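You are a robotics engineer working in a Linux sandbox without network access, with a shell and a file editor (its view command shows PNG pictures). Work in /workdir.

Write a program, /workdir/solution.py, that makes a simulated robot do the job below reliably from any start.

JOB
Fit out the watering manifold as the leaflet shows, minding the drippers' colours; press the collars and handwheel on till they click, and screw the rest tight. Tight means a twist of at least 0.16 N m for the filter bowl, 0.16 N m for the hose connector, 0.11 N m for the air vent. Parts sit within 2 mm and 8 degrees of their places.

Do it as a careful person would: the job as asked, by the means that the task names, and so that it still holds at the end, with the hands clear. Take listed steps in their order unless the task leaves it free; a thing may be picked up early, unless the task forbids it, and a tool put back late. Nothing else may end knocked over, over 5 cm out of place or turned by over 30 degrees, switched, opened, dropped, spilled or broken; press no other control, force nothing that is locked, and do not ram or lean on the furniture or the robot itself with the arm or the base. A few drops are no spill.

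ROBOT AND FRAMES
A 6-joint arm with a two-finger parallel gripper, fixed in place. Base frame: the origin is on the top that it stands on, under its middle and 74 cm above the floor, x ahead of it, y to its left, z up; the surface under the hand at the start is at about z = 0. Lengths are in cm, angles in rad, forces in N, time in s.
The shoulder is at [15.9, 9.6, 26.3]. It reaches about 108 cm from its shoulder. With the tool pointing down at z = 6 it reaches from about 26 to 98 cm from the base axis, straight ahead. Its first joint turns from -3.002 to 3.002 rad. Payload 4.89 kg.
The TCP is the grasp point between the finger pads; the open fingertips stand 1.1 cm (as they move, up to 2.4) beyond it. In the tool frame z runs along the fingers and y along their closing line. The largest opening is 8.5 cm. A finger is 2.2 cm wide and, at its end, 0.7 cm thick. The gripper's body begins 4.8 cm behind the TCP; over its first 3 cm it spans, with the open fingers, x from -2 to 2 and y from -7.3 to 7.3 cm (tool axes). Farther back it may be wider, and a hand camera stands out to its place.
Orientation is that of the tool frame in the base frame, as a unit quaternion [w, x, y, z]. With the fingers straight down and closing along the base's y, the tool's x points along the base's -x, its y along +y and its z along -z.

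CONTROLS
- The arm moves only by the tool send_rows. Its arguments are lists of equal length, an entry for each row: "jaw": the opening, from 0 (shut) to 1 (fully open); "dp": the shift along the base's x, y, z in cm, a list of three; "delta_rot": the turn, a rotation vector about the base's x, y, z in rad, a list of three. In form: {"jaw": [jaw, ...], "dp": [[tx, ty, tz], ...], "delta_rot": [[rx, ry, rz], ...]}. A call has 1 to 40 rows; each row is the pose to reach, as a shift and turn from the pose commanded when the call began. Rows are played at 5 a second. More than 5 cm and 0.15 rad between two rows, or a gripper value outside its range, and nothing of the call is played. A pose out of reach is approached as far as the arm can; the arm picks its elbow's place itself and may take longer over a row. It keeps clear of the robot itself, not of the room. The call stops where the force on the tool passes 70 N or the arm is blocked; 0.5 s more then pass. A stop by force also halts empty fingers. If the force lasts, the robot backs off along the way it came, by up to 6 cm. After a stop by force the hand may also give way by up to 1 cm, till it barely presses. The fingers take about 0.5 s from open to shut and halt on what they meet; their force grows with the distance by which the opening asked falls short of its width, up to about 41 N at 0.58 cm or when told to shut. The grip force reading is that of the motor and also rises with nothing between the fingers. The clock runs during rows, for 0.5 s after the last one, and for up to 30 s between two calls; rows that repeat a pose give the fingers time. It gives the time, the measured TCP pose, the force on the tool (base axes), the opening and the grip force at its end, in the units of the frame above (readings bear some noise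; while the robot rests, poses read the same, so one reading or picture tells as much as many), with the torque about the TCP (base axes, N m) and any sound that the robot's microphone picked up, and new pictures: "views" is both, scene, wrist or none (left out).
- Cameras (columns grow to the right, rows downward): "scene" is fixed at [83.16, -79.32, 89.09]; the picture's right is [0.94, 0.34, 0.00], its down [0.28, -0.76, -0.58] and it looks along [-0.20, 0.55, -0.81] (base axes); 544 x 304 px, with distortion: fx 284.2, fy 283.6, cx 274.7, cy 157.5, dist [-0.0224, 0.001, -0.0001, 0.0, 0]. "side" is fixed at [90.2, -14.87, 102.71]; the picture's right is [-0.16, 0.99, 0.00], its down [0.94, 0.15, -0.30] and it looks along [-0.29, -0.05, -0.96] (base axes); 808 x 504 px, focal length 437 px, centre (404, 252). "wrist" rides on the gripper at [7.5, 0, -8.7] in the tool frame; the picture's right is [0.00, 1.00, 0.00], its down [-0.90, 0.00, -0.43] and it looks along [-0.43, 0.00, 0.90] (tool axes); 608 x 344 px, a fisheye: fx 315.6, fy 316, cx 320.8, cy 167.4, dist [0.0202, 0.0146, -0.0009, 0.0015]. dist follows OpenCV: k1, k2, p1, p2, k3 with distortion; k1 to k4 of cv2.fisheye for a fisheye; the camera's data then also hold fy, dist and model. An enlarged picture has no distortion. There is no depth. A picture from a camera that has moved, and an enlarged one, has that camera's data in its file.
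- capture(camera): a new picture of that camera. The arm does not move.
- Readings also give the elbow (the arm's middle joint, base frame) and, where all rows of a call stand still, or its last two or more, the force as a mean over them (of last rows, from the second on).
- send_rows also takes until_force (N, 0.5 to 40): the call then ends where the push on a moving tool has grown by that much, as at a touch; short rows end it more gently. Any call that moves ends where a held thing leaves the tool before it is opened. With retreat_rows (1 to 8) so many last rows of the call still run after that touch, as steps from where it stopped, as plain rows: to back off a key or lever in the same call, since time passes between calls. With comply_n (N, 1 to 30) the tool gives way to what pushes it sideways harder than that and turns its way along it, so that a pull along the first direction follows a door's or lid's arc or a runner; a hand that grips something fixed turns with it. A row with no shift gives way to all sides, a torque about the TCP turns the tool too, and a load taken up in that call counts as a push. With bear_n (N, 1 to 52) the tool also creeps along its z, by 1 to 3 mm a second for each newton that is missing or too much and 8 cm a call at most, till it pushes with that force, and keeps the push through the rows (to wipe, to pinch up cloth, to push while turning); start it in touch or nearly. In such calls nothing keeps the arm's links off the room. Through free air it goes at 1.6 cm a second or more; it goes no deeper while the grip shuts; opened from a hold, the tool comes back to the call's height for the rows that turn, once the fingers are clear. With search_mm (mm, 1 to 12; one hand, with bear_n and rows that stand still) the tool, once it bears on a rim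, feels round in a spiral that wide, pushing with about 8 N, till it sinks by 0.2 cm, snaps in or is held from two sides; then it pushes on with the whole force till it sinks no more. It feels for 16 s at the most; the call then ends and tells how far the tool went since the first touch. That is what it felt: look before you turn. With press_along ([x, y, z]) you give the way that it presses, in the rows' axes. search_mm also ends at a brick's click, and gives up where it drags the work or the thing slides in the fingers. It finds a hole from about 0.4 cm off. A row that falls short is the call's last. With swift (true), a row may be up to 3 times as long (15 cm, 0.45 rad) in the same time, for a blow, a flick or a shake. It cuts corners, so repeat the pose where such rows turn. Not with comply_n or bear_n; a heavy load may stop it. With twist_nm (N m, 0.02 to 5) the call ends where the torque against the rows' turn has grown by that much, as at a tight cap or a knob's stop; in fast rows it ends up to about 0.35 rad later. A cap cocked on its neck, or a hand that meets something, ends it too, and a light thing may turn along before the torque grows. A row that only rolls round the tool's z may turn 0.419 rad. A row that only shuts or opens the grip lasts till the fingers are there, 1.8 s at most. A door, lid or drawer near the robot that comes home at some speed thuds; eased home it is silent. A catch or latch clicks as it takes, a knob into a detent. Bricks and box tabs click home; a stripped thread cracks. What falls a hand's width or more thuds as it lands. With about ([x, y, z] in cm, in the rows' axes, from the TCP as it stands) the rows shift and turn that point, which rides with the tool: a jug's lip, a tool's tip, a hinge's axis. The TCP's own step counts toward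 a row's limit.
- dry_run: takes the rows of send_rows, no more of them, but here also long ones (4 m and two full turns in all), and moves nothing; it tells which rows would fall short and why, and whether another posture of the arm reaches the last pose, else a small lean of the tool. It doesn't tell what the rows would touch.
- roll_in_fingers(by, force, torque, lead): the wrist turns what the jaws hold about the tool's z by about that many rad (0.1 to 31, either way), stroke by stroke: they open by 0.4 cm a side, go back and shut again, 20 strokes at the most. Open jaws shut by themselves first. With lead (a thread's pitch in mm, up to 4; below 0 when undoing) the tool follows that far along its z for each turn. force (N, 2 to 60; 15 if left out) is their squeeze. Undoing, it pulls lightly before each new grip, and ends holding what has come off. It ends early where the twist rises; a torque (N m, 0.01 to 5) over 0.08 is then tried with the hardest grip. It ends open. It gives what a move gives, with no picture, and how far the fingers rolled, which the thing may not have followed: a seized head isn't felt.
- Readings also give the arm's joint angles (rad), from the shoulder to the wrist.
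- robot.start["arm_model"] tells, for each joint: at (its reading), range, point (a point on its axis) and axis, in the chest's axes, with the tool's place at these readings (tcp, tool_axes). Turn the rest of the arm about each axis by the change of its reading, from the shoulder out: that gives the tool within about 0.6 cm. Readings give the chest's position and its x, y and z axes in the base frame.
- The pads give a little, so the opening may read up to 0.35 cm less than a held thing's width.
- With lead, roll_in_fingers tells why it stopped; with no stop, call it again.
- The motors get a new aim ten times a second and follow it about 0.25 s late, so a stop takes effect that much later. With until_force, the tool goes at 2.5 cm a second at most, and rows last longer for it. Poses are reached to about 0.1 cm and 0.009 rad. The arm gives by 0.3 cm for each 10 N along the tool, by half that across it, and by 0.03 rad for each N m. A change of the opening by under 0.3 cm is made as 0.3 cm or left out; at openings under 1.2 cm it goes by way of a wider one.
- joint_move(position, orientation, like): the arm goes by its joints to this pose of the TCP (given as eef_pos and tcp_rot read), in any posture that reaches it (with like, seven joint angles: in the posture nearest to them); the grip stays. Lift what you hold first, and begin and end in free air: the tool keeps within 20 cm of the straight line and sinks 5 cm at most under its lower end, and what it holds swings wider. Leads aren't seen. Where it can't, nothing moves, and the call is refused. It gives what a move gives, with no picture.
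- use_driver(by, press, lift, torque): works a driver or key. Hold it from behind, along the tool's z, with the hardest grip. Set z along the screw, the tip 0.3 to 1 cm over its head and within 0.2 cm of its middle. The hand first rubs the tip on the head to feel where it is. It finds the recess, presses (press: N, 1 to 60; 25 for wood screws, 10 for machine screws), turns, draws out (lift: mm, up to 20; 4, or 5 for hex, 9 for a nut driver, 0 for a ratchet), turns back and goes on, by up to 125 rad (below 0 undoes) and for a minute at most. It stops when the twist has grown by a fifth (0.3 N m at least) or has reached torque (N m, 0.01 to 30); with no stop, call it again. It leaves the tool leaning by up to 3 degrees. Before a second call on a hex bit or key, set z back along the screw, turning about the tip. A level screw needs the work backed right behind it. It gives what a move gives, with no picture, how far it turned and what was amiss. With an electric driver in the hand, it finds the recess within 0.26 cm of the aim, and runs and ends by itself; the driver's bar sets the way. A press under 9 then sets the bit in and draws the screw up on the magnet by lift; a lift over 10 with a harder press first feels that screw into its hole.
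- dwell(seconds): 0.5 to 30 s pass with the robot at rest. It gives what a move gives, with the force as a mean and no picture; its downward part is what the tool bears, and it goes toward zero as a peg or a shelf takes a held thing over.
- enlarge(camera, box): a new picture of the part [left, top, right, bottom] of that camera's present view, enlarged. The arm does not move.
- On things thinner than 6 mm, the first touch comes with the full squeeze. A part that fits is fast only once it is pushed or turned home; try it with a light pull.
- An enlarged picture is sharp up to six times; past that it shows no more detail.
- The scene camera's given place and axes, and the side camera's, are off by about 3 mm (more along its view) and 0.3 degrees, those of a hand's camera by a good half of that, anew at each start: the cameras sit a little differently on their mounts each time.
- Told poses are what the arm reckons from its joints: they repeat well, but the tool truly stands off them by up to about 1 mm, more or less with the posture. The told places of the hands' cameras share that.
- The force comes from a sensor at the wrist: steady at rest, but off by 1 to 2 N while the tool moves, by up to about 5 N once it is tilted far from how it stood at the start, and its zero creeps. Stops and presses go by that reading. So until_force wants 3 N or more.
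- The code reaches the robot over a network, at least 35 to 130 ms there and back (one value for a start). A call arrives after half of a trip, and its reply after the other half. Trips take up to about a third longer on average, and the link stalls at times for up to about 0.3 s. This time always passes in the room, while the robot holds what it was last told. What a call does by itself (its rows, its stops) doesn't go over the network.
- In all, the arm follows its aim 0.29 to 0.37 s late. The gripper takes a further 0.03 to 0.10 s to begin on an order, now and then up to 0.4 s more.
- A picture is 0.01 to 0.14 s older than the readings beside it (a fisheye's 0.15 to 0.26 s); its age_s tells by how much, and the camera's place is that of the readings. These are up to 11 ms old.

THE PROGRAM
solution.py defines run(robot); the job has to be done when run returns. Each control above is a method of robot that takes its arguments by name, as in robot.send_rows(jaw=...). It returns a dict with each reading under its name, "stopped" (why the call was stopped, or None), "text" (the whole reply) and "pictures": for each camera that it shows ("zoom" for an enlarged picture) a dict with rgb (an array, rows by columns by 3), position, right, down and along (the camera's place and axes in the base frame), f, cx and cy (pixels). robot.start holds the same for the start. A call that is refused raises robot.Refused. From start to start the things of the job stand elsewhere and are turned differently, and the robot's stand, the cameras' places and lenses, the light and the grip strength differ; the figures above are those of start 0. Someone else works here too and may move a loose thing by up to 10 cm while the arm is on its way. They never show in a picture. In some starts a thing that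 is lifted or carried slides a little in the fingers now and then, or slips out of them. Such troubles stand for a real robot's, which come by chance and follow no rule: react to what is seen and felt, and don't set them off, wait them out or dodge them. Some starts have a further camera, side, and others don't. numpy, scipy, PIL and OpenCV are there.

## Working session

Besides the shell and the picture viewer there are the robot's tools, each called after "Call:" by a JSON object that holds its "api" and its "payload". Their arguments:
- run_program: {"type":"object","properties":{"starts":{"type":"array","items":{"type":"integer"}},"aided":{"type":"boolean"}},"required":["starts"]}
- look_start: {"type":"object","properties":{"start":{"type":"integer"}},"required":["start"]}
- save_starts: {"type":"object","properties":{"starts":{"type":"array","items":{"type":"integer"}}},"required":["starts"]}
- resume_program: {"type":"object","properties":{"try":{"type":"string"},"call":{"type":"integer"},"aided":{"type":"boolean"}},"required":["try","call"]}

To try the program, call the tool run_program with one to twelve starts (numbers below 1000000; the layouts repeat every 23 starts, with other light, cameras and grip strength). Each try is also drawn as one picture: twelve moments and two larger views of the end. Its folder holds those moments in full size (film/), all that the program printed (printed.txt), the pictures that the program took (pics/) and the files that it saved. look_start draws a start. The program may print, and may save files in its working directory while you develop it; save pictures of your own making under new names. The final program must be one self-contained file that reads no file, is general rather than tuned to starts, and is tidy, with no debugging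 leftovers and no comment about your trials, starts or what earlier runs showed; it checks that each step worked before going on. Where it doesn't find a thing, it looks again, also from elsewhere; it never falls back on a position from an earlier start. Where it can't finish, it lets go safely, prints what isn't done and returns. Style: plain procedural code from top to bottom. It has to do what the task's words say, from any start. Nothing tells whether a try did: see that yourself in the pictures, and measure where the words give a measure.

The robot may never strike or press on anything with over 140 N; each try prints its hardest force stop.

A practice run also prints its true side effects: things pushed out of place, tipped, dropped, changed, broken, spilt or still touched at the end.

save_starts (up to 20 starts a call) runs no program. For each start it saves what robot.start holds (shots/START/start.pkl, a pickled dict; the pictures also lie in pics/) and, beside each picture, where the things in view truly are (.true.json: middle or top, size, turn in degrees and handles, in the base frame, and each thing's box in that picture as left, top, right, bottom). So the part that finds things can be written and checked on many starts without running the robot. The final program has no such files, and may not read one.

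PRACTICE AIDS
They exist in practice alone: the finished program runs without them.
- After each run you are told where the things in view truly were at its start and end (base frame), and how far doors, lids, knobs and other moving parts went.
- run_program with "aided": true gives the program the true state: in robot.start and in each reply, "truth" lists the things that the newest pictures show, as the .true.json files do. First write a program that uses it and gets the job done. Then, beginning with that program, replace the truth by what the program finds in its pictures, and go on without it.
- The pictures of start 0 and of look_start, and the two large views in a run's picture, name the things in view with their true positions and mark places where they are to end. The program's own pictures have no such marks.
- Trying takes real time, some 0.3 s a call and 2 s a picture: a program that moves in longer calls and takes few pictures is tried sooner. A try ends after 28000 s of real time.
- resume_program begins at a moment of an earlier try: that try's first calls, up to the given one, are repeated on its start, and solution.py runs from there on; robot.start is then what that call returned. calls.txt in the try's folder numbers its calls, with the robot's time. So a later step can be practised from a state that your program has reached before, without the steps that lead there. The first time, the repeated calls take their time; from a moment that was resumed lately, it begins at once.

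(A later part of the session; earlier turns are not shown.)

```bash
cd /workdir && ls && wc -l src/*.py && cat mk.sh rs.sh && cat src/a_head.py
```

```text
ba.py
ba1.py
ba2.py
cam.py
dev.py
exp
k0.py
lib0.py
mk.sh
mont.py
ov.py
pics
rs.sh
runs
shots
solution.py
src
start0
t1.py
t10.py
t11.py
t12.py
t13.py
t14.py
t15.py
t16.py
t17.py
t18.py
t19.py
t2.py
t20.py
t21.py
t3.py
t4.py
t5.py
t6.py
t7.py
t8.py
t9.py
  116 src/a_head.py
  437 src/b_vision.py
  198 src/c_parts.py
  403 src/d_arm.py
  582 src/e_job.py
   20 src/f_dbg.py
 1756 total
#!/bin/bash
cd /workdir; cat src/[a-y]_*.py "$@" > solution.py; python3 -c "import solution" && wc -l solution.py
#!/bin/bash
# rs.sh RUN CALL [extra]: build solution.py to resume from a saved state
cd /workdir; ./mk.sh $3
python3 - "$1" "$2" <<'P'
import sys,base64,glob
f=glob.glob(f'/workdir/runs/{sys.argv[1]}*/**/state_{sys.argv[2]}.pkl',recursive=True)[0]
s=open('/workdir/solution.py').read().replace('STATE = None',"STATE = '%s'"%base64.b64encode(open(f,'rb').read()).decode())
open('/workdir/solution.py','w').write(s); print(f)
P
"""Fit out the watering manifold in the order that its leaflet shows.

Lengths are in cm, angles in rad, forces in N. A pose is a pair (rotation matrix, origin). Every
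part is a solid of revolution, which is found by its colour and then measured by fitting its
outline to the edges in a picture of the hand's camera.
"""
from types import SimpleNamespace as Record

import cv2
import numpy as np

np.set_printoptions(precision=3, suppress=True, linewidth=200)  #dbg
def log(*a): print(*a, file=open('log.txt', 'a'))  #dbg
UP = np.array([0.0, 0.0, 1.0])
LEVEL = np.eye(3)

# ---------------------------------------------------------------------------------------------
# The kit

# Profiles as (radius, height) from the foot upward: the outside, then the bore.
SHAPES = {
    'dripper': ([(.45, 0), (.45, 1.0), (.86, 1.02), (.86, 1.28), (.62, 1.3), (.62, 2.9), (.46, 3.11),
                 (.24, 3.11), (.24, 3.52), (.34, 3.61), (.2, 4.21)], []),
    'collar': ([(1.41, 0), (1.41, 1.6)], [(1.11, 0), (1.11, 1.3), (.69, 1.3), (.69, 1.6)]),
    'hose connector': ([(1.4, 0), (1.4, 1.6), (.8, 1.7), (.8, 2.4), (.65, 2.42), (.65, 2.74),
                        (.8, 2.8), (.61, 4.01)], [(1.0, 0), (1.0, 1.2), (0, 1.2)]),
    'air vent': ([(1.26, 0), (1.26, 2.4), (1.01, 2.8), (.4, 2.9), (.4, 3.3)], [(.7, 0), (.7, 1.2), (0, 1.2)]),
    'handwheel': ([(1.1, 0), (1.1, 1.4), (1.8, 1.4), (1.8, 2.3), (1.6, 2.51)], [(.45, 0), (.45, 1.2), (0, 1.2)]),
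    'filter seal': ([(1.9, 0), (1.9, .8)], [(1.38, 0), (1.26, .12), (1.26, .68), (1.38, .8)]),
    'filter screen': ([(1.21, 0), (1.21, .8), (1.16, .8), (1.16, 4.2), (1.21, 4.2), (1.21, 5.0)],
                      [(.86, 0), (.75, .11), (.75, 4.89), (.86, 5.0)]),
    'filter bowl': ([(2.59, 0), (2.59, 1.6), (2.4, 1.62), (2.41, 7.29), (2.2, 7.75)], [(2.1, 0), (2.1, 7), (0, 7)]),
    'port': ([(1.04, 3.4), (1.04, 4.42), (.94, 4.58)], [(.5, 3.4), (.5, 4.48), (.61, 4.58)]),
    'inlet': ([(1.3, 3.0), (1.3, 3.7), (.9, 3.7), (.83, 5.0)], []),
    'valve': ([(1.29, 3.0), (1.29, 3.98), (1.21, 4.08), (.4, 4.1), (.4, 5.16), (.3, 5.26)], []),
    'head': ([(2.61, 3.0), (2.61, 3.45), (2.0, 3.5), (2.0, 4.65), (1.18, 4.7), (1.18, 5.25), (.7, 5.35),
              (.7, 6.6), (.55, 6.77)], []),
    'vent stub': ([(1.0, 3.3), (1.0, 3.75), (.62, 3.78), (.53, 4.85)], []),
    'pipe': ([(1.2, 0), (1.2, 8.3)], []),
}
# The corners of each profile that show as an edge.
RIMS = {
    'dripper': [0, 2, 3, 4, 5, 6, 9, 10], 'collar': [0, 1, 2, 4, 5], 'hose connector': [0, 1, 2, 6, 7, 8],
    'air vent': [0, 1, 2, 3, 4, 5], 'handwheel': [0, 2, 3, 4, 5], 'filter seal': [0, 1, 3, 4, 5],
    'filter screen': [0, 1, 4, 5, 7, 8], 'filter bowl': [0, 1, 2, 3, 4, 5], 'port': [1, 2, 4], 'inlet': [1, 3],
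    'valve': [1, 4, 5], 'head': [1, 2, 3, 4, 5, 6, 7, 8], 'vent stub': [1, 3],
}
REVERSIBLE = ('filter seal', 'filter screen')

# The manifold's frame: x runs along its ports from MINT to OLIVE, y away from the labels.
PORTS = [(-10.5 + 4.2 * k, -3.4) for k in range(6)]
INLET, VALVE, HEAD, VENT = (-10.5, 4.0), (-4.6, 4.0), (2.8, 4.22), (10.5, 4.01)
FITTINGS = [('port', at) for at in PORTS] + [('inlet', INLET), ('valve', VALVE), ('head', HEAD),
                                             ('vent stub', VENT)]
PIPES = [((-12.45 + 8.3 * k, -3.4), 0) for k in range(3)] + [((x, 4), 0) for x in (-11.7, -4, 3.4)] + [((10.5, -3.8), 1)]
CLIPS = [(-8.4, -3.4), (8.4, -3.4), (-7.35, 4), (7.35, 4)]
BOARD = (13.45, 7.35, 1.1)                 # half length, half width and height of its base
LEAFLET = (21.0, 29.7, 0.52, 0.8)          # half width, length, lean and height of the lower edge

RACK = (0.6, 1.6, 3.4)                     # height of a dripper's foot and of the top, radius around a hole

# For each kind of part: its shape, how many there are, and its colour against the table's wood: the
# hue in degrees (None for grey), how far that may be off, its strength, least and greatest brightness.
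KINDS = {
    'blue dripper': ('dripper', 2, (231, 30, 50, -170, 30)),
    'yellow dripper': ('dripper', 2, (84, 25, 45, -120, 50)),
    'red dripper': ('dripper', 2, (0, 20, 55, -170, 30)),
    'collar': ('collar', 6, (None, 0, 0, -400, -8)),
    'hose connector': ('hose connector', 1, (72, 30, 30, -140, 60)),
    'air vent': ('air vent', 1, (None, 0, 0, -45, 120)),
    'handwheel': ('handwheel', 1, (153, 35, 22, -140, 60)),
    'filter seal': ('filter seal', 1, (21, 19, 28, -130, 40)),
    'filter screen': ('filter screen', 1, (None, 0, 0, -90, 120)),
    'filter bowl': ('filter bowl', 1, (224, 35, 15, -70, 90)),
}
SURE = 0.6                                 # the merit of a close view's fit from which a part counts as found
DRIPPER_COLOURS = ['blue', 'yellow', 'red', 'red', 'blue', 'yellow']       # from MINT to OLIVE

# How each shape is held: the height of the middle of the grip, how far the fingertips reach below
# that, and the width there.
GRIPS = {
    'dripper': (2.2, .72, 1.24), 'collar': (1.0, .55, 2.82), 'hose connector': (1.0, .55, 2.78),
    'air vent': (1.6, .8, 2.48), 'handwheel': (1.85, .85, 3.56), 'filter seal': (.5, .28, 3.76),
    'filter screen': (4.2, 1.0, 2.38), 'filter bowl': (5.4, 1.2, 4.76),
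}
SEAL_SQUEEZED = 2.7                        # the opening that holds the soft seal
# For each shape, heights of its foot: at home, where it comes to rest before it is made fast, on
# the last rim that it could catch on, and when it just passes over its seat.
SEATS = {
    'dripper': (3.6, 3.6, 4.6, 4.6), 'collar': (3.8, 3.92, 4.6, 7.8), 'hose connector': (3.8, 4.42, 5.0, 5.0),
    'air vent': (3.8, 4.42, 4.9, 4.9), 'handwheel': (4.0, 4.12, 5.3, 5.3), 'filter seal': (4.8, 5.1, 5.4, 6.8),
    'filter screen': (5.4, 5.4, 6.8, 6.8), 'filter bowl': (3.6, 4.25, 4.8, 10.4),
}
SNAPPING = ('collar', 'handwheel')
TIGHT = {'hose connector': 0.16, 'air vent': 0.11, 'filter bowl': 0.16}      # N m
STEPS = ([(f'{colour} dripper', port) for colour, port in zip(DRIPPER_COLOURS, PORTS)]
         + [('collar', port) for port in PORTS]
         + [('hose connector', INLET), ('air vent', VENT), ('handwheel', VALVE), ('filter seal', HEAD),
            ('filter screen', HEAD), ('filter bowl', HEAD)])

# ---------------------------------------------------------------------------------------------
# The robot, with all joints at zero

JOINT_POINTS = np.array([[6, 0, 26.3], [6, 13.8, 26.3], [6, .7, 68.8], [6, .7, 108], [6, 13.4, 108], [16, 23.4, 108]])
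JOINT_AXES = np.array([[0, 0, 1], [0, 1, 0], [0, 1, 0], [0, -1, 0], [-1, 0, 0], [0, 1, 0]], float)
JOINT_LIMITS = np.array([[-2.9, -1.6, 0.4, -1.11, -2.9, -2.95], [2.9, 1.9, 2.74, 4.7, 2.9, 2.95]])
TOOL_AT_ZERO = (np.array([[-1, 0, 0], [0, 0, 1], [0, 1, 0]], float), np.array([16, 37.6, 108]))
CAMERA_AT = np.array([7.48, 0.09, -8.77])
FULL_OPENING = 8.5
STAND_OFF = 5.5                            # from where the hand goes straight in to a part
MOST_TILT = 1.0                            # of the hand, close to the table
MOST_TRIES = 3                             # at a seat, before the part is put down and taken anew


class Setback(Exception):
    """A step did not go as intended; the text says what was seen or felt."""
```

```bash
cd /workdir && cat src/b_vision.py
```

```text
# ---------------------------------------------------------------------------------------------
# Geometry

def turn(vector):
    return cv2.Rodrigues(np.asarray(vector, float))[0]


def turn_vector(rotation):
    return cv2.Rodrigues(rotation)[0].ravel()


def yawed(angle):
    return turn([0, 0, angle])


def unit(vectors):
    return vectors / (np.linalg.norm(vectors, axis=-1, keepdims=True) + 1e-12)


def wrap(angle):
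    return (angle + np.pi) % (2 * np.pi) - np.pi


def to_world(pose, points):
    return np.asarray(points, float) @ pose[0].T + pose[1]


def to_local(pose, points):
    return (np.asarray(points, float) - pose[1]) @ pose[0]


def compose(outer, inner):
    return outer[0] @ inner[0], to_world(outer, inner[1])


def relative(outer, pose):
    return outer[0].T @ pose[0], to_local(outer, pose[1])


def standing(xy, z=0.0, yaw=0.0):
    return yawed(yaw), np.array([xy[0], xy[1], z], float)


def lean_of(pose):
    """The angle between a pose's z axis and the vertical."""
    return np.arccos(np.clip(pose[0][2, 2], -1, 1))


def height_of(shape):
    return SHAPES[shape][0][-1][1]


def radius_of(shape):
    return max(r for r, _ in SHAPES[shape][0])


def tip_length(gap):
    """How far the fingertips stand beyond the TCP at this opening."""
    return np.sqrt(32.5 - (gap / 2 - 0.6) ** 2) - 3.28


def leaflet_points(across, up):
    """Points of the leaflet's face, in the frame under the middle of its lower edge."""
    across, up = np.broadcast_arrays(np.asarray(across, float), np.asarray(up, float))
    return np.stack([across, up * np.sin(LEAFLET[2]), LEAFLET[3] + up * np.cos(LEAFLET[2])], -1)


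# ---------------------------------------------------------------------------------------------
# Pictures

def wood_tone(tone):
    """The tone of the table's wood in a picture: the commonest light brown."""
    tone = tone[::3, ::3].reshape(-1, 3)
    warmth, redness, bright = tone[:, 0] - tone[:, 2], tone[:, 0] - tone[:, 1], tone.mean(1)
    brown = (warmth > 5) & (warmth < 60) & (redness > 0.15 * warmth) & (redness < 0.8 * warmth) & (bright > 450)
    if brown.sum() < 200:
        return np.float32([525, 516, 503])
    brown &= bright >= np.percentile(bright[brown], 30)
    return np.median(tone[brown], 0)


def make_view(picture, hand=None, gap=None):
    """A picture with its camera; hand and gap are given where the camera rides on the hand."""
    axes = np.array([picture['right'], picture['down'], picture['along']], float).T
    left, _, right = np.linalg.svd(axes)
    tone = cv2.GaussianBlur(100 * np.log(picture['rgb'].astype(np.float32) + 25), (0, 0), 0.7)
    dx, dy = (cv2.Sobel(tone, -1, a, b, scale=0.125) for a, b in ((1, 0), (0, 1)))
    return Record(pose=(left @ right, np.array(picture['position'], float)), rgb=picture['rgb'], tone=tone, wood=wood_tone(tone), colours={},
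                  slopes=np.dstack([(dx * dx).sum(2), (dx * dy).sum(2), (dy * dy).sum(2)]),
                  focal=np.array([picture['f'], picture.get('fy', picture['f'])]),
                  centre=np.array([picture['cx'], picture['cy']]) - 0.5,
                  dist=np.array(picture.get('dist', np.zeros(5)), float),
                  fisheye=picture.get('model') == 'fisheye', hand=hand, gap=gap, size=picture['rgb'].shape[1::-1])


def project(view, points):
    local = to_local(view.pose, points)
    flat = local[..., :2] / np.maximum(local[..., 2:], 1e-3)
    r, k = np.linalg.norm(flat, axis=-1, keepdims=True) + 1e-12, view.dist
    if view.fisheye:
        a = np.arctan(r)
        flat = flat / r * a * (1 + a ** 2 * (k[0] + a ** 2 * (k[1] + a ** 2 * (k[2] + a ** 2 * k[3]))))
    else:
        r = np.minimum(r, 1.5)
        flat = flat * (1 + r ** 2 * (k[0] + r ** 2 * k[1]))
    return np.clip(flat * view.focal + view.centre, -3000, 3000)


def rays(view, pixels):
    flat = ((np.asarray(pixels, float) - view.centre) / view.focal).reshape(-1, 1, 2)
    undistort = cv2.fisheye.undistortPoints if view.fisheye else cv2.undistortPoints
    flat = undistort(flat, np.eye(3), view.dist).reshape(-1, 2)
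    return unit(np.c_[flat, np.ones(len(flat))] @ view.pose[0].T)


def on_plane(view, pixels, z):
    """Where the rays through these pixels come down to the height z."""
    along = rays(view, pixels)
    return view.pose[1] + along * ((z - view.pose[1][2]) / np.minimum(along[:, 2:], -0.05))


def pixels_per_cm(view, point):
    return view.focal[0] / np.linalg.norm(point - view.pose[1])


def sample(image, pixels):
    """The image's values at a two-dimensional array of pixels."""
    return cv2.remap(image, pixels.astype(np.float32), None, cv2.INTER_LINEAR, borderMode=cv2.BORDER_REPLICATE)


def behind_box(eye, points, low, high):
    """Which points have the box low..high between them and the eye."""
    way = points - eye
    way = np.where(np.abs(way) < 1e-9, 1e-9, way)
    a, b = (np.array(low) - eye) / way, (np.array(high) - eye) / way
    enter, leave = np.minimum(a, b).max(-1), np.maximum(a, b).min(-1)
    return (enter < leave) & (enter < 1) & (leave > 0)


def in_sight(view, points):
    """Which points are inside the picture and not behind the fingers."""
    pixels = project(view, points)
    seen = ((pixels > 3) & (pixels < np.array(view.size) - 4)).all(-1)
    if view.hand is not None:
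        eye, local = to_local(view.hand, view.pose[1]), to_local(view.hand, points)
        inner, tip = view.gap / 2, tip_length(view.gap)
        for mirror in ([1, 1, 1], [1, -1, 1]):
            for low, high in (((-1.1, inner - .03, tip - 4), (1.1, inner + .75, tip)),
                              ((-.8, inner + .5, tip - 4), (.8, inner + 1.45, tip - .6)),
                              ((-2, inner - .1, -9), (2, inner + 3.2, tip - 3.9))):
                seen &= ~behind_box(eye * mirror, local * mirror, low, high)
    return seen


# ---------------------------------------------------------------------------------------------
# Outlines and fitting them

def outline(shape, eye):
    """Points and tangents on a solid's rims and flanks, for an eye given in its own frame."""
    outside, bore = SHAPES[shape]
    points, tangents = [], []
    for r, z in np.array(outside + bore)[RIMS[shape]]:
        a = np.linspace(0, 2 * np.pi, int(10 + 22 * r), endpoint=False)
        points.append(np.c_[r * np.cos(a), r * np.sin(a), np.full(len(a), z)])
        tangents.append(np.c_[-np.sin(a), np.cos(a), 0 * a])
    for (r0, z0), (r1, z1) in zip(outside, outside[1:]):
        if z1 - z0 < 0.35:
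            continue
        graze = (r0 + (eye[2] - z0) * (r1 - r0) / (z1 - z0)) / (np.hypot(eye[0], eye[1]) + 1e-6)
        for side in (1, -1) if abs(graze) < 0.9 else ():
            a = np.arctan2(eye[1], eye[0]) + side * np.arccos(graze)
            ends = np.array([[r * np.cos(a), r * np.sin(a), z] for r, z in ((r0, z0), (r1, z1))])
            line, along = line_points(*ends, 0.3)
            points.append(line)
            tangents.append(along)
    return np.vstack(points), np.vstack(tangents)


def line_points(start, end, step):
    count = max(1, int(np.linalg.norm(end - start) / step))
    points = start + (np.arange(count)[:, None] + 0.5) / count * (end - start)
    return points, np.tile(unit(end - start), (count, 1))


def polygon_points(corners, step):
    corners = np.array(corners, float)
    sides = [line_points(a, b, step) for a, b in zip(corners, np.roll(corners, -1, 0))]
    return np.vstack([s[0] for s in sides]), np.vstack([s[1] for s in sides])


def behind_solid(shape, eye, points):
    """Which points a solid hides from the eye; all are given in the solid's frame."""
    outside, bore = (np.array(p, float).reshape(-1, 2) for p in SHAPES[shape])
    way = unit(eye - points)
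    middle = np.array([0, 0, outside[[0, -1], 1].mean()])
    bulk = np.linalg.norm(outside - [0, middle[2]], axis=1).max()
    ahead = ((middle - points) * way).sum(1)
    near = (np.linalg.norm(points + way * ahead[:, None] - middle, axis=1) < bulk) & (ahead > -bulk)
    first = np.maximum(ahead[near] - bulk, 0.05)
    steps = first[:, None] + (ahead[near] + bulk - first)[:, None] * np.linspace(0, 1, 40) ** 1.5
    path = points[near, None] + way[near, None] * steps[..., None]
    r, z = np.hypot(path[..., 0], path[..., 1]), path[..., 2]
    inside = r < np.interp(z, outside[:, 1] + 1e-6 * np.arange(len(outside)), outside[:, 0], 0, 0) - 0.01
    if len(bore):
        inside &= r > np.interp(z, bore[:, 1] + 1e-6 * np.arange(len(bore)), bore[:, 0]) + 0.01
    near[near] = inside.any(1)
    return near


def visible_edges(view, pose, model):
    """The points and tangents of a model's edges that this view shows, in the base frame.

    A model has solids and screens, as (shape, pose in the model), and may have straight lines.
    Screens only hide what lies behind them."""
    eye = to_local(pose, view.pose[1])
    pieces = [model.lines] if model.lines else []
    for shape, place in model.solids:
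        points, tangents = outline(shape, to_local(place, eye))
        pieces.append((to_world(place, points), tangents @ place[0].T))
    points, tangents = (np.vstack(column) for column in zip(*pieces))
    seen = in_sight(view, to_world(pose, points))
    for shape, place in model.solids + model.screens:
        seen[seen] = ~behind_solid(shape, to_local(place, eye), to_local(place, points[seen]))
    return to_world(pose, points[seen]), tangents[seen] @ pose[0].T


def make_model(solids=(), screens=(), lines=None):
    return Record(solids=list(solids), screens=list(screens), lines=lines)


def picture_normals(view, points, tangents):
    pixels = project(view, points)
    along = unit(project(view, points + 0.01 * tangents) - pixels)
    return pixels, along, along[:, ::-1] * [-1, 1]


def edge_strength(view, pixels, normals):
    """How clearly the picture has an edge across these normals, from -1 to 1."""
    xx, xy, yy = np.moveaxis(sample(view.slopes, pixels), -1, 0)
    across = np.maximum(xx * normals[:, 0] ** 2 + 2 * xy * normals.prod(1) + yy * normals[:, 1] ** 2, 0)
    across, along = np.sqrt(across), np.sqrt(np.maximum(xx + yy - across, 0))
    return (across - along) / (across + along + 9)


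def edge_offsets(view, points, tangents, reach):
    """For each outline point: how many pixels off the picture's edge is, how clear that edge is,
    how a shift of the point moves it across the edge, and whether that edge runs the right way."""
    pixels, along, normals = picture_normals(view, points, tangents)
    steps = np.arange(-reach - 1, reach + 1.01, 0.5)
    across = pixels[:, None] + normals[:, None] * steps[:, None]
    tone = sum(sample(view.tone, across + k * along[:, None]) for k in (-1, 0, 1)) / 3
    slope = np.linalg.norm(tone[:, 2:] - tone[:, :-2], axis=2)
    before, here, after, steps = slope[:, :-2], slope[:, 1:-1], slope[:, 2:], steps[2:-2]
    merit = np.sqrt(here) * (here >= after) * (here > before) * np.exp(-0.5 * (steps / (0.6 * reach)) ** 2)
    best = np.arange(len(points)), merit.argmax(1)
    bend = np.minimum(before[best] - 2 * here[best] + after[best], -1e-6)
    offsets = steps[best[1]] + np.clip(0.25 * (before[best] - after[best]) / bend, -0.5, 0.5)
    clarity = np.clip((here[best] - 2) / 8, 0, 1) * (merit[best] > 0)
    gains = np.stack([((project(view, points + 0.01 * e) - pixels) * normals).sum(1) / 0.01 for e in LEVEL], 1)
    crisp = edge_strength(view, (pixels + normals * offsets[:, None])[None], normals)[0] > 0.12
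    return offsets, clarity, gains, crisp


def nudged(pose, step, pivot=(0, 0, 0)):
    """The pose after a shift and a turn about a pivot, all given in its own frame."""
    rotation = turn(step[3:])
    return compose(pose, (rotation, step[:3] + pivot - rotation @ pivot))


def slide(view, pose, model, spans, pivot=(0, 0, 0)):
    """The pose on a grid of shifts and turns (spans, in its own frame) that lies best on edges."""
    points, tangents = visible_edges(view, pose, model)
    if len(points) < 8:
        return pose
    keep = slice(None, None, 1 + len(points) // 250)
    normals = picture_normals(view, points[keep], tangents[keep])[2]
    arms = to_local(pose, points[keep]) - pivot
    pitch = 1.6 / pixels_per_cm(view, points.mean(0))
    pitches = [pitch] * 3 + [pitch / np.linalg.norm(arms, axis=1).mean()] * 3
    axes = [np.linspace(-s, s, 2 * min(int(np.ceil(s / p)), 12) + 1) for s, p in zip(spans, pitches)]
    steps = np.stack(np.meshgrid(*axes), -1).reshape(-1, 6)
    moved = arms + pivot + steps[:, None, :3] + np.cross(steps[:, None, 3:], arms)
    score = edge_strength(view, project(view, to_world(pose, moved)), normals).mean(1)
    return nudged(pose, steps[score.argmax()], pivot)


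def fit(views, pose, model, slack, reaches=(3, 2, 1.5, 1.5), pivot=(0, 0, 0)):
    """Fit a model's pose to the edges of some views; slack is how free each shift and turn is.

    Gives the pose and the share of the visible outline that then lies on an edge."""
    stiffness, total = np.diag(1 / np.maximum(slack, 1e-5) ** 2), np.zeros(6)
    for reach in reaches:
        edges = [(view,) + visible_edges(view, pose, model) for view in views]
        edges = [edge + edge_offsets(*edge, reach) for edge in edges if len(edge[1]) >= 15]
        if not edges:
            return pose, 0.0
        points, _, offsets, clarity, gains, crisp = (np.concatenate(column) for column in list(zip(*edges))[1:])
        gains = gains @ pose[0]
        gains = np.c_[gains, np.cross(to_local(pose, points) - pivot, gains)]
        step = np.zeros(6)
        for _ in range(3):
            weights = clarity / (1 + ((offsets - gains @ step) / (0.35 * reach)) ** 2)
            step = np.linalg.solve(gains.T @ (gains * weights[:, None]) + stiffness,
                                   gains.T @ (weights * offsets) - stiffness @ total)
        pose, total = nudged(pose, step, pivot), total + step
    return pose, float(np.mean(crisp * np.exp(-0.5 * ((offsets - gains @ step) / (0.2 + reach / 3)) ** 2)))


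def remount(view, mount):
    """Correct a view of the hand's camera for how that camera really sits on the hand."""
    rotation, origin = view.hand
    view.pose = (turn(rotation @ mount[3:]) @ view.pose[0], view.pose[1] + rotation @ mount[:3])


def calibrate(views, pose, model):
    """Fit the manifold's pose and the mounting error of the hand's camera to several views at once."""
    stiffness = np.diag(1 / np.array([1, 1, 1e-4, 1e-4, 1e-4, .1, .15, .15, .25, .003, .003, .003]) ** 2)
    total = np.zeros(12)
    for reach in (5, 4, 3, 2, 1.5, 1.5, 1.5):
        rows = []
        for view in views:
            points, tangents = visible_edges(view, pose, model)
            offsets, clarity, gains, _ = edge_offsets(view, points, tangents, reach)
            rows.append(np.c_[gains @ pose[0], np.cross(points - pose[1], gains) @ pose[0], -gains @ view.hand[0],
                              -np.cross(points - view.pose[1], gains) @ view.hand[0], offsets, clarity])
        rows = np.vstack(rows)
        gains, offsets, clarity, step = rows[:, :12], rows[:, 12], rows[:, 13], np.zeros(12)
        for _ in range(4):
            weights = 0.3 * clarity / (1 + ((offsets - gains @ step) / (0.35 * reach)) ** 2)
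            step = np.linalg.solve(gains.T @ (gains * weights[:, None]) + stiffness,
                                   gains.T @ (weights * offsets) - stiffness @ total)
        pose, total = nudged(pose, step[:6]), total + step
        for view in views:
            remount(view, step[6:])
    return pose, total[6:]


# ---------------------------------------------------------------------------------------------
# Finding the manifold and the leaflet

def tones(view):
    """Brightness and warmth (red against blue) of each pixel."""
    tone = view.tone / 100
    return tone.mean(2), tone[..., 0] - tone[..., 2]


def sweep(view, image, points, xs, ys, yaws):
    """The image's mean over a group of points, for each place and yaw of the thing that has them.
    xs and ys are in steps of 1 cm. Points that are out of sight count as the image's mean."""
    points = np.array(points, float)
    pad = int(np.linalg.norm(points[:, :2], axis=1).max()) + 2
    grid = np.stack(np.meshgrid(np.arange(xs[0] - pad, xs[-1] + pad + 1, 0.5),
                                np.arange(ys[0] - pad, ys[-1] + pad + 1, 0.5), indexing='ij'), -1)
    total = np.zeros((len(yaws), len(xs), len(ys)), np.float32)
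    for z in np.unique(points[:, 2]):
        plane = np.dstack([grid, np.full(grid.shape[:2], z)])
        layer = np.where(in_sight(view, plane), sample(image, project(view, plane)), image.mean())
        for k, yaw in enumerate(yaws):
            for i, j in np.rint(2 * ((points[points[:, 2] == z] @ yawed(yaw).T)[:, :2] + pad)).astype(int):
                total[k] += layer[i:i + 2 * len(xs):2, j:j + 2 * len(ys):2]
    return total / len(points)


def best_places(score, xs, ys, yaws, count):
    """The poses at the highest separate peaks of a sweep's score."""
    for _ in range(count):
        k, i, j = np.unravel_index(score.argmax(), score.shape)
        yield standing((xs[i], ys[j]), yaw=yaws[k])
        score[np.abs(wrap(yaws - yaws[k])) < 0.4, max(i - 4, 0):i + 5, max(j - 4, 0):j + 5] = -np.inf


def manifold_model(fitted=(), with_board=False):
    """The manifold's edges, with the parts fitted so far as (shape, pose on the manifold)."""
    x, y, z = BOARD
    lines = polygon_points([(-x, -y, z), (x, -y, z), (x, y, z), (-x, y, z)], 0.4) if with_board else None
    return make_model([(shape, standing(at)) for shape, at in FITTINGS] + list(fitted), lines=lines)


def manifold_solids(job):
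    """The manifold's pipes and fittings and the parts fitted so far, in the base frame."""
    pipes = [('pipe', (yawed(turned * np.pi / 2) @ turn([0, np.pi / 2, 0]), np.r_[at, 2.2])) for at, turned in PIPES]
    return [(shape, compose(job.manifold, pose)) for shape, pose in pipes + manifold_model(job.fitted).solids]


def spot_manifold(view, middle, span, fitted=()):
    """Search a square of the table for the manifold: a pale board with dark pipes on wood."""
    xs, ys = (np.arange(-span, span + 1.0) + round(m) for m in middle[:2])
    yaws = np.radians(np.arange(-180, 180, 5))
    bright, warm = tones(view)
    wood = view.wood / 100
    brass = np.clip(warm - (wood[0] - wood[2]), 0, 0.6)
    grey = np.clip(1 - warm / (wood[0] - wood[2]), 0, 0.8) - brass
    along = np.arange(-12, 12.1, 2)
    board = [(x, y, 1.1) for x in along for y in (-6.4, 0.3) if y < 0 or x < 9]
    pipes = [(x, y, 3.3) for x in along[1:-1] for y in (-3.4, 4.0) if y < 0 or abs(x - VALVE[0]) > 2]
    pipes += [(10.5, y, 3.3) for y in (-1.5, 0.3, 2)]
    around = polygon_points([(-15.3, -9.2, 0), (15.3, -9.2, 0), (15.3, 9.2, 0), (-15.3, 9.2, 0)], 3)[0]

    def mean(image, points):
        return sweep(view, image, points, xs, ys, yaws)
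    score = (mean(grey, board + pipes) - mean(grey, around) + 0.4 * mean(brass, [VALVE + (4.0,)])
             + 0.6 * np.clip(mean(bright, board) - mean(bright, pipes), -0.5, 0.5))
    found = [fit_manifold(view, pose, fitted) for pose in best_places(score, xs, ys, yaws, 3)]
    return max(found, key=lambda f: f[1])


def fit_manifold(view, pose, fitted=()):
    """Fit the manifold from a pose that may be about a centimetre off."""
    model = manifold_model(fitted, with_board=True)
    pose = slide(view, pose, model, (1.0, 1.0, 0, 0, 0, 0.06))
    return fit([view], pose, model, (1, 1, 0, 0, 0, 0.1))


def spot_leaflet(view, manifold):
    """Search behind the manifold for the leaflet: a white sheet with two dark drawings at its foot."""
    middle = to_world(manifold, (0, 20, 0))
    xs, ys = (np.arange(-22, 23.0) + round(m) for m in middle[:2])
    yaws = np.arctan2(manifold[0][1, 0], manifold[0][0, 0]) + np.radians(np.arange(-50, 51, 2.5))
    bright, warm = tones(view)
    wood = view.wood / 100
    white = np.clip(1 - warm / (wood[0] - wood[2]), 0, 0.7) + np.clip(bright - wood.mean(), -0.6, 0.3)
    rungs, columns = np.array([0.7, 5, 10, 15, 20]), np.arange(-20, 21, 4)
    sheet = np.vstack([leaflet_points(columns, 0.7), leaflet_points(columns, 20)]
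                      + [leaflet_points(x, rungs) for x in (-20.2, 20.2)])
    dark = np.vstack([leaflet_points(x, (2.5, 5)) for x in (9, 12, 15, 18)] + [leaflet_points((-3, 0, 2), 4)])
    beside = np.vstack([leaflet_points(x, rungs) for x in (-22.5, 22.5)] + [[(x, -1.5, 0) for x in columns]])

    def mean(points):
        return sweep(view, white, points, xs, ys, yaws)
    half, length = LEAFLET[:2]
    model = make_model(lines=polygon_points(leaflet_points((-half, half, half, -half), (0, 0, length, length)), 0.7))
    found = []
    for pose in best_places(mean(sheet) - 0.6 * mean(beside) - 0.4 * mean(dark), xs, ys, yaws, 2):
        pose = slide(view, pose, model, (1.5, 1.5, 0, 0, 0, 0.05))
        found.append(fit([view], pose, model, (1, 1, 0.02, 0.003, 0, 0.1)))
    return max(found, key=lambda f: f[1])
```

```bash
cd /workdir && cat src/c_parts.py
```

```text
# ---------------------------------------------------------------------------------------------
# Finding the parts

def ramp(values, zero, one):
    return np.clip((values - zero) / (one - zero), 0, 1)


def likeness(view, kind):
    """How much each pixel has the colour of this kind of part, from 0 to 1."""
    if kind in view.colours:
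        return view.colours[kind]
    hue, spread, strength, darkest, brightest = KINDS[kind][2]
    tone = view.tone - view.wood
    red, yellow, bright = tone[..., 0] - tone[..., 1], tone[..., 1] - tone[..., 2], tone.mean(2)
    lit = ramp(bright, darkest - 20, darkest + 5) * ramp(bright, brightest + 10, brightest - 20)
    chroma, warmth = np.hypot(red, yellow), view.wood[0] - view.wood[2]
    if hue is None:
        colour = ramp(-(red + yellow), 0.2 * warmth, 0.9 * warmth + 2) * ramp(chroma - warmth, 30, 15)
    else:
        off = np.abs(wrap(np.arctan2(yellow, red) - np.radians(hue))) / np.radians(spread)
        colour = ramp(off, 1.1, 0.6) * ramp(chroma / strength, 0.35, 0.9) * ramp(chroma / strength, 5, 3.5)
    view.colours[kind] = (lit * colour).astype(np.float32)
    return view.colours[kind]


def skin(shape):
    """Points spread over the outside of a solid."""
    profile = np.array(SHAPES[shape][0], float)
    heights = np.linspace(RACK[1] - RACK[0] + 0.1 if shape == 'dripper' else 0.02, height_of(shape) - 0.02, 9)
    radii = np.interp(heights, profile[:, 1] + 1e-6 * np.arange(len(profile)), profile[:, 0])
    a = np.linspace(0, 2 * np.pi, 16, endpoint=False)
    return np.stack([np.outer(radii, np.cos(a)), np.outer(radii, np.sin(a)), np.outer(heights, a ** 0)], -1).reshape(-1, 3)


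def coverage(view, image, shape, pose):
    """How well the image's bright patch matches the silhouette of a solid, from -1 to 1."""
    points = skin(shape)
    seen = in_sight(view, to_world(pose, points))
    if seen.mean() < 0.6:
        return 0.0
    inner = points * [0.86, 0.86, 0.9] + 0.05 * height_of(shape) * UP
    inside = sample(image, project(view, to_world(pose, inner[seen]))[None]).mean()
    hull = cv2.convexHull(project(view, to_world(pose, points)).astype(np.float32))[:, 0]
    rim, along = polygon_points(hull, 1.5)
    rim = rim + along[:, ::-1] * [1, -1] * (1.5 + 0.3 * pixels_per_cm(view, pose[1]))
    return float(inside - sample(image, rim[None]).mean())


def patches(view, image, middle, span, z, radius):
    """The places at height z, within a square, where the image has a bright patch of that radius."""
    steps = np.arange(-span, span, 0.25)
    plane = np.stack(np.meshgrid(steps + middle[0], steps + middle[1], [z]), -1)[:, :, 0]
    flat = sample(image, project(view, plane))
    blobs = cv2.GaussianBlur(flat, (0, 0), 2.8 * radius) - cv2.GaussianBlur(flat, (0, 0), 7 * radius)
    peaks = (blobs == cv2.dilate(blobs, np.ones((9, 9)))) & (blobs > 0.1)
    places = plane[peaks][np.argsort(-blobs[peaks])]
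    return places[in_sight(view, places)]


def middle_of(shape, pose):
    return to_world(pose, height_of(shape) / 2 * UP)


def size_of(shape):
    """The diameter of the ball round a solid."""
    return 2 * np.linalg.norm(np.array(SHAPES[shape][0]) - [0, height_of(shape) / 2], axis=1).max()


def pointing(shape, middle, axis):
    """The pose of a solid with this middle and this axis."""
    across = np.cross(axis, LEVEL[np.argmin(np.abs(axis))])
    return np.c_[unit(across), np.cross(axis, unit(across)), axis], middle - height_of(shape) / 2 * axis


def lowest_point(shape, pose):
    """The height of a solid's lowest point."""
    r, z = np.array(SHAPES[shape][0]).T
    return pose[1][2] + (z * pose[0][2, 2] - r * np.sin(lean_of(pose))).min()


def colour_patches(view, image, shape, middle, span, z, hidden):
    """The places at height z, within a square and not hidden, where the image has a patch of a part's size."""
    places = patches(view, image, middle, span, z, radius_of(shape))
    return places[distances(np.linspace(places, np.tile(view.pose[1], (len(places), 1)), 60), hidden).min(0) > 0]


def shifted(view, kind, pose, spans, screens=()):
    """The part that best fits a view once it is shifted by up to spans along the base's axes."""
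    shape, frame, spans = KINDS[kind][0], (LEVEL, pose[1]), np.r_[spans, 0, 0, 0]
    model = make_model([(shape, relative(frame, pose))], [(other, relative(frame, place)) for other, place in screens])
    frame, quality = fit([view], slide(view, frame, model, spans), model, spans / 2, (3, 2, 1.5))
    pose = pose[0], frame[1]
    return Record(kind=kind, shape=shape, pose=pose, merit=quality + 0.3 * coverage(view, likeness(view, kind), shape, pose))


def spot(view, kind, middle, span, hidden):
    """What looks like parts of one kind that stand upright within a square: drippers in their rack,
    the others on the table."""
    shape = KINDS[kind][0]
    image, height, floor = likeness(view, kind), height_of(shape), RACK[0] * (shape == 'dripper')
    found = []
    for place in colour_patches(view, image, shape, middle, span, floor + 0.6 * height, hidden)[:20]:
        if coverage(view, image, shape, standing(place, floor)) > 0.05:
            away = 0.05 * height * unit((place - view.pose[1]) * [1, 1, 0])
            poses = [standing(place + k * away, floor) for k in range(-4, 3)]
            found.append(shifted(view, kind, max(poses, key=lambda p: coverage(view, image, shape, p)), (0.6, 0.6, 0)))
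    return found


def evidence(view, kind, shrink):
    """Nine shrunk pictures: how clearly an edge runs near each pixel in each of eight directions, and
    how much the pixel has a part's colour; each against its surroundings."""
    pixels = np.dstack(np.meshgrid(*(np.arange(size) for size in view.size)))
    near = np.ones((int(2.5 * shrink) | 1,) * 2)
    layers = [cv2.dilate(edge_strength(view, pixels, np.array([[np.cos(a), np.sin(a)]])).astype(np.float32), near)
              for a in np.arange(8) * np.pi / 8] + [likeness(view, kind)]
    layers = [cv2.resize(layer, None, fx=1 / shrink, fy=1 / shrink, interpolation=cv2.INTER_AREA) for layer in layers]
    return np.array([layer - cv2.blur(layer, (width, width)) for layer, width in zip(layers, [13] * 8 + [81])])


def rough_poses(views, kind, point, blocks):
    """The poses near a point, in any attitude, in which a part best matches several close views.

    For each direction of its axis, its outline is laid over each view at all shifts. The shifts
    that belong to one place of its middle are then added up; that place has to be near some support."""
    shape = KINDS[kind][0]
    size, model = size_of(shape), make_model([(shape, standing((0, 0)))])
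    across = np.arange(-3, 3.01, size / 30)
    middles = np.stack(np.meshgrid(point[0] + across, point[1] + across, np.arange(0.4, 7.5, size / 30)), -1).reshape(-1, 3)
    room = np.minimum(distances(middles, blocks), middles[:, 2])
    middles = middles[(room > 0.25) & (room < size / 2 + 0.3)]
    turn_by, rise_by = np.arange(400) * 2.39996, np.linspace(-1, 1, 400)
    axes = np.c_[np.cos(turn_by), np.sin(turn_by), 0 * turn_by] * np.sqrt(1 - rise_by ** 2)[:, None] + rise_by[:, None] * UP
    axes = axes[200:] if shape in REVERSIBLE else axes
    scores = np.zeros((len(axes), len(middles)), np.float32)
    for view in views:
        nominal = np.r_[point[:2], 2.0]
        shrink = pixels_per_cm(view, nominal) * size / 40
        layers = np.pad(evidence(view, kind, shrink), ((0, 0), (40, 40), (40, 40)))
        cells = np.clip(np.rint((project(view, middles) + 0.5) / shrink - 0.5).astype(int), 0, layers.shape[1] - 81)
        low, extent = cells.min(0), np.ptp(cells, axis=0) + 1
        windows = np.lib.stride_tricks.sliding_window_view(layers, extent[::-1], (1, 2))
        zoom = np.rint(14 * to_local(view.pose, nominal)[2] / to_local(view.pose, middles)[:, 2]).astype(int)
        zooms, zoom = np.unique(zoom, return_inverse=True)
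        bare = Record(**{**vars(view), 'hand': None, 'size': (3000, 3000)})
        for axis, score in zip(axes, scores):
            pose = pointing(shape, nominal, axis)
            points, tangents = visible_edges(bare, pose, model)
            keep = np.linspace(0, len(points) - 1, 60).astype(int)
            pixels, _, normals = picture_normals(view, points[keep], tangents[keep])
            pixels = np.vstack([pixels, project(view, to_world(pose, 0.85 * skin(shape)[::7] + 0.075 * height_of(shape) * UP))])
            layer = np.r_[np.rint(np.arctan2(normals[:, 1], normals[:, 0]) * 8 / np.pi).astype(int) % 8, [8] * (len(pixels) - 60)]
            x, y = (np.rint((pixels - project(view, nominal)) / shrink * zooms[:, None, None] / 14).astype(int) + 40 + low).T
            score += windows[layer[:, None], y, x].mean(0)[zoom, cells[:, 1] - low[1], cells[:, 0] - low[0]]
    best, found = scores.argmax(1), []
    for k in np.argsort(-scores.max(1)):
        if all(axes[k] @ axis < 0.9 or np.linalg.norm(middles[best[k]] - middle) > 0.8 for middle, axis in found):
            found.append((middles[best[k]], axes[k]))
    return [pointing(shape, middle, axis) for middle, axis in found[:6]]


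def flipped(shape, pose):
    return pointing(shape, middle_of(shape, pose), -pose[0][:, 2])


def refine(views, kind, pose, screens):
    """Fit a part's pose freely to several close views, from a pose that may be some millimetres off."""
    shape = KINDS[kind][0]
    for reaches in ((8, 7, 6, 5), (5, 5, 4, 4), (3, 3, 2.5)):
        model = make_model([(shape, standing((0, 0)))], [(other, relative(pose, place)) for other, place in screens])
        pose, quality = fit(views, pose, model, (0.3, 0.3, 0.3, 0.2, 0.2, 0), reaches, height_of(shape) / 2 * UP)
    merit = quality + 0.3 * np.mean([coverage(view, likeness(view, kind), shape, pose) for view in views])
    return Record(kind=kind, shape=shape, pose=pose, merit=merit)


def solids_near(job, point):
    """The known solids that may hide something at this point."""
    solids = manifold_solids(job) + [(part.shape, part.pose) for part in job.loose]
    return [(shape, pose) for shape, pose in solids if np.linalg.norm(middle_of(shape, pose) - point) < 9]


def locate(job, views, kind, point):
    """The part of this kind that several close views show near a point, in whatever attitude."""
    shape, screens = KINDS[kind][0], solids_near(job, point)
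    poses = rough_poses(views, kind, point, obstacles(job))
    seats = [compose(job.manifold, standing(at, SEATS[shape][1])) for step, at in STEPS[len(job.fitted):] if step == kind]
    poses += [pose for pose in seats if np.linalg.norm((pose[1] - point)[:2]) < 3]
    part = max((refine(views, kind, pose, screens) for pose in poses), key=lambda p: p.merit)
    part = max((refine(views, kind, pose, screens) for pose in (part.pose, flipped(shape, part.pose))), key=lambda p: p.merit)
    if shape in REVERSIBLE and lean_of(part.pose) > np.pi / 2:
        part.pose = flipped(shape, part.pose)
    on_board = (np.abs(to_local(job.manifold, middle_of(shape, part.pose))[:2]) < BOARD[:2]).all()
    above = lowest_point(shape, part.pose) - BOARD[2] * on_board
    sight = np.mean([unit(part.pose[1] - view.pose[1]) for view in views], 0)
    part.pose = part.pose[0], part.pose[1] - sight / sight[2] * above * (abs(above) < 0.25)
    return part
```

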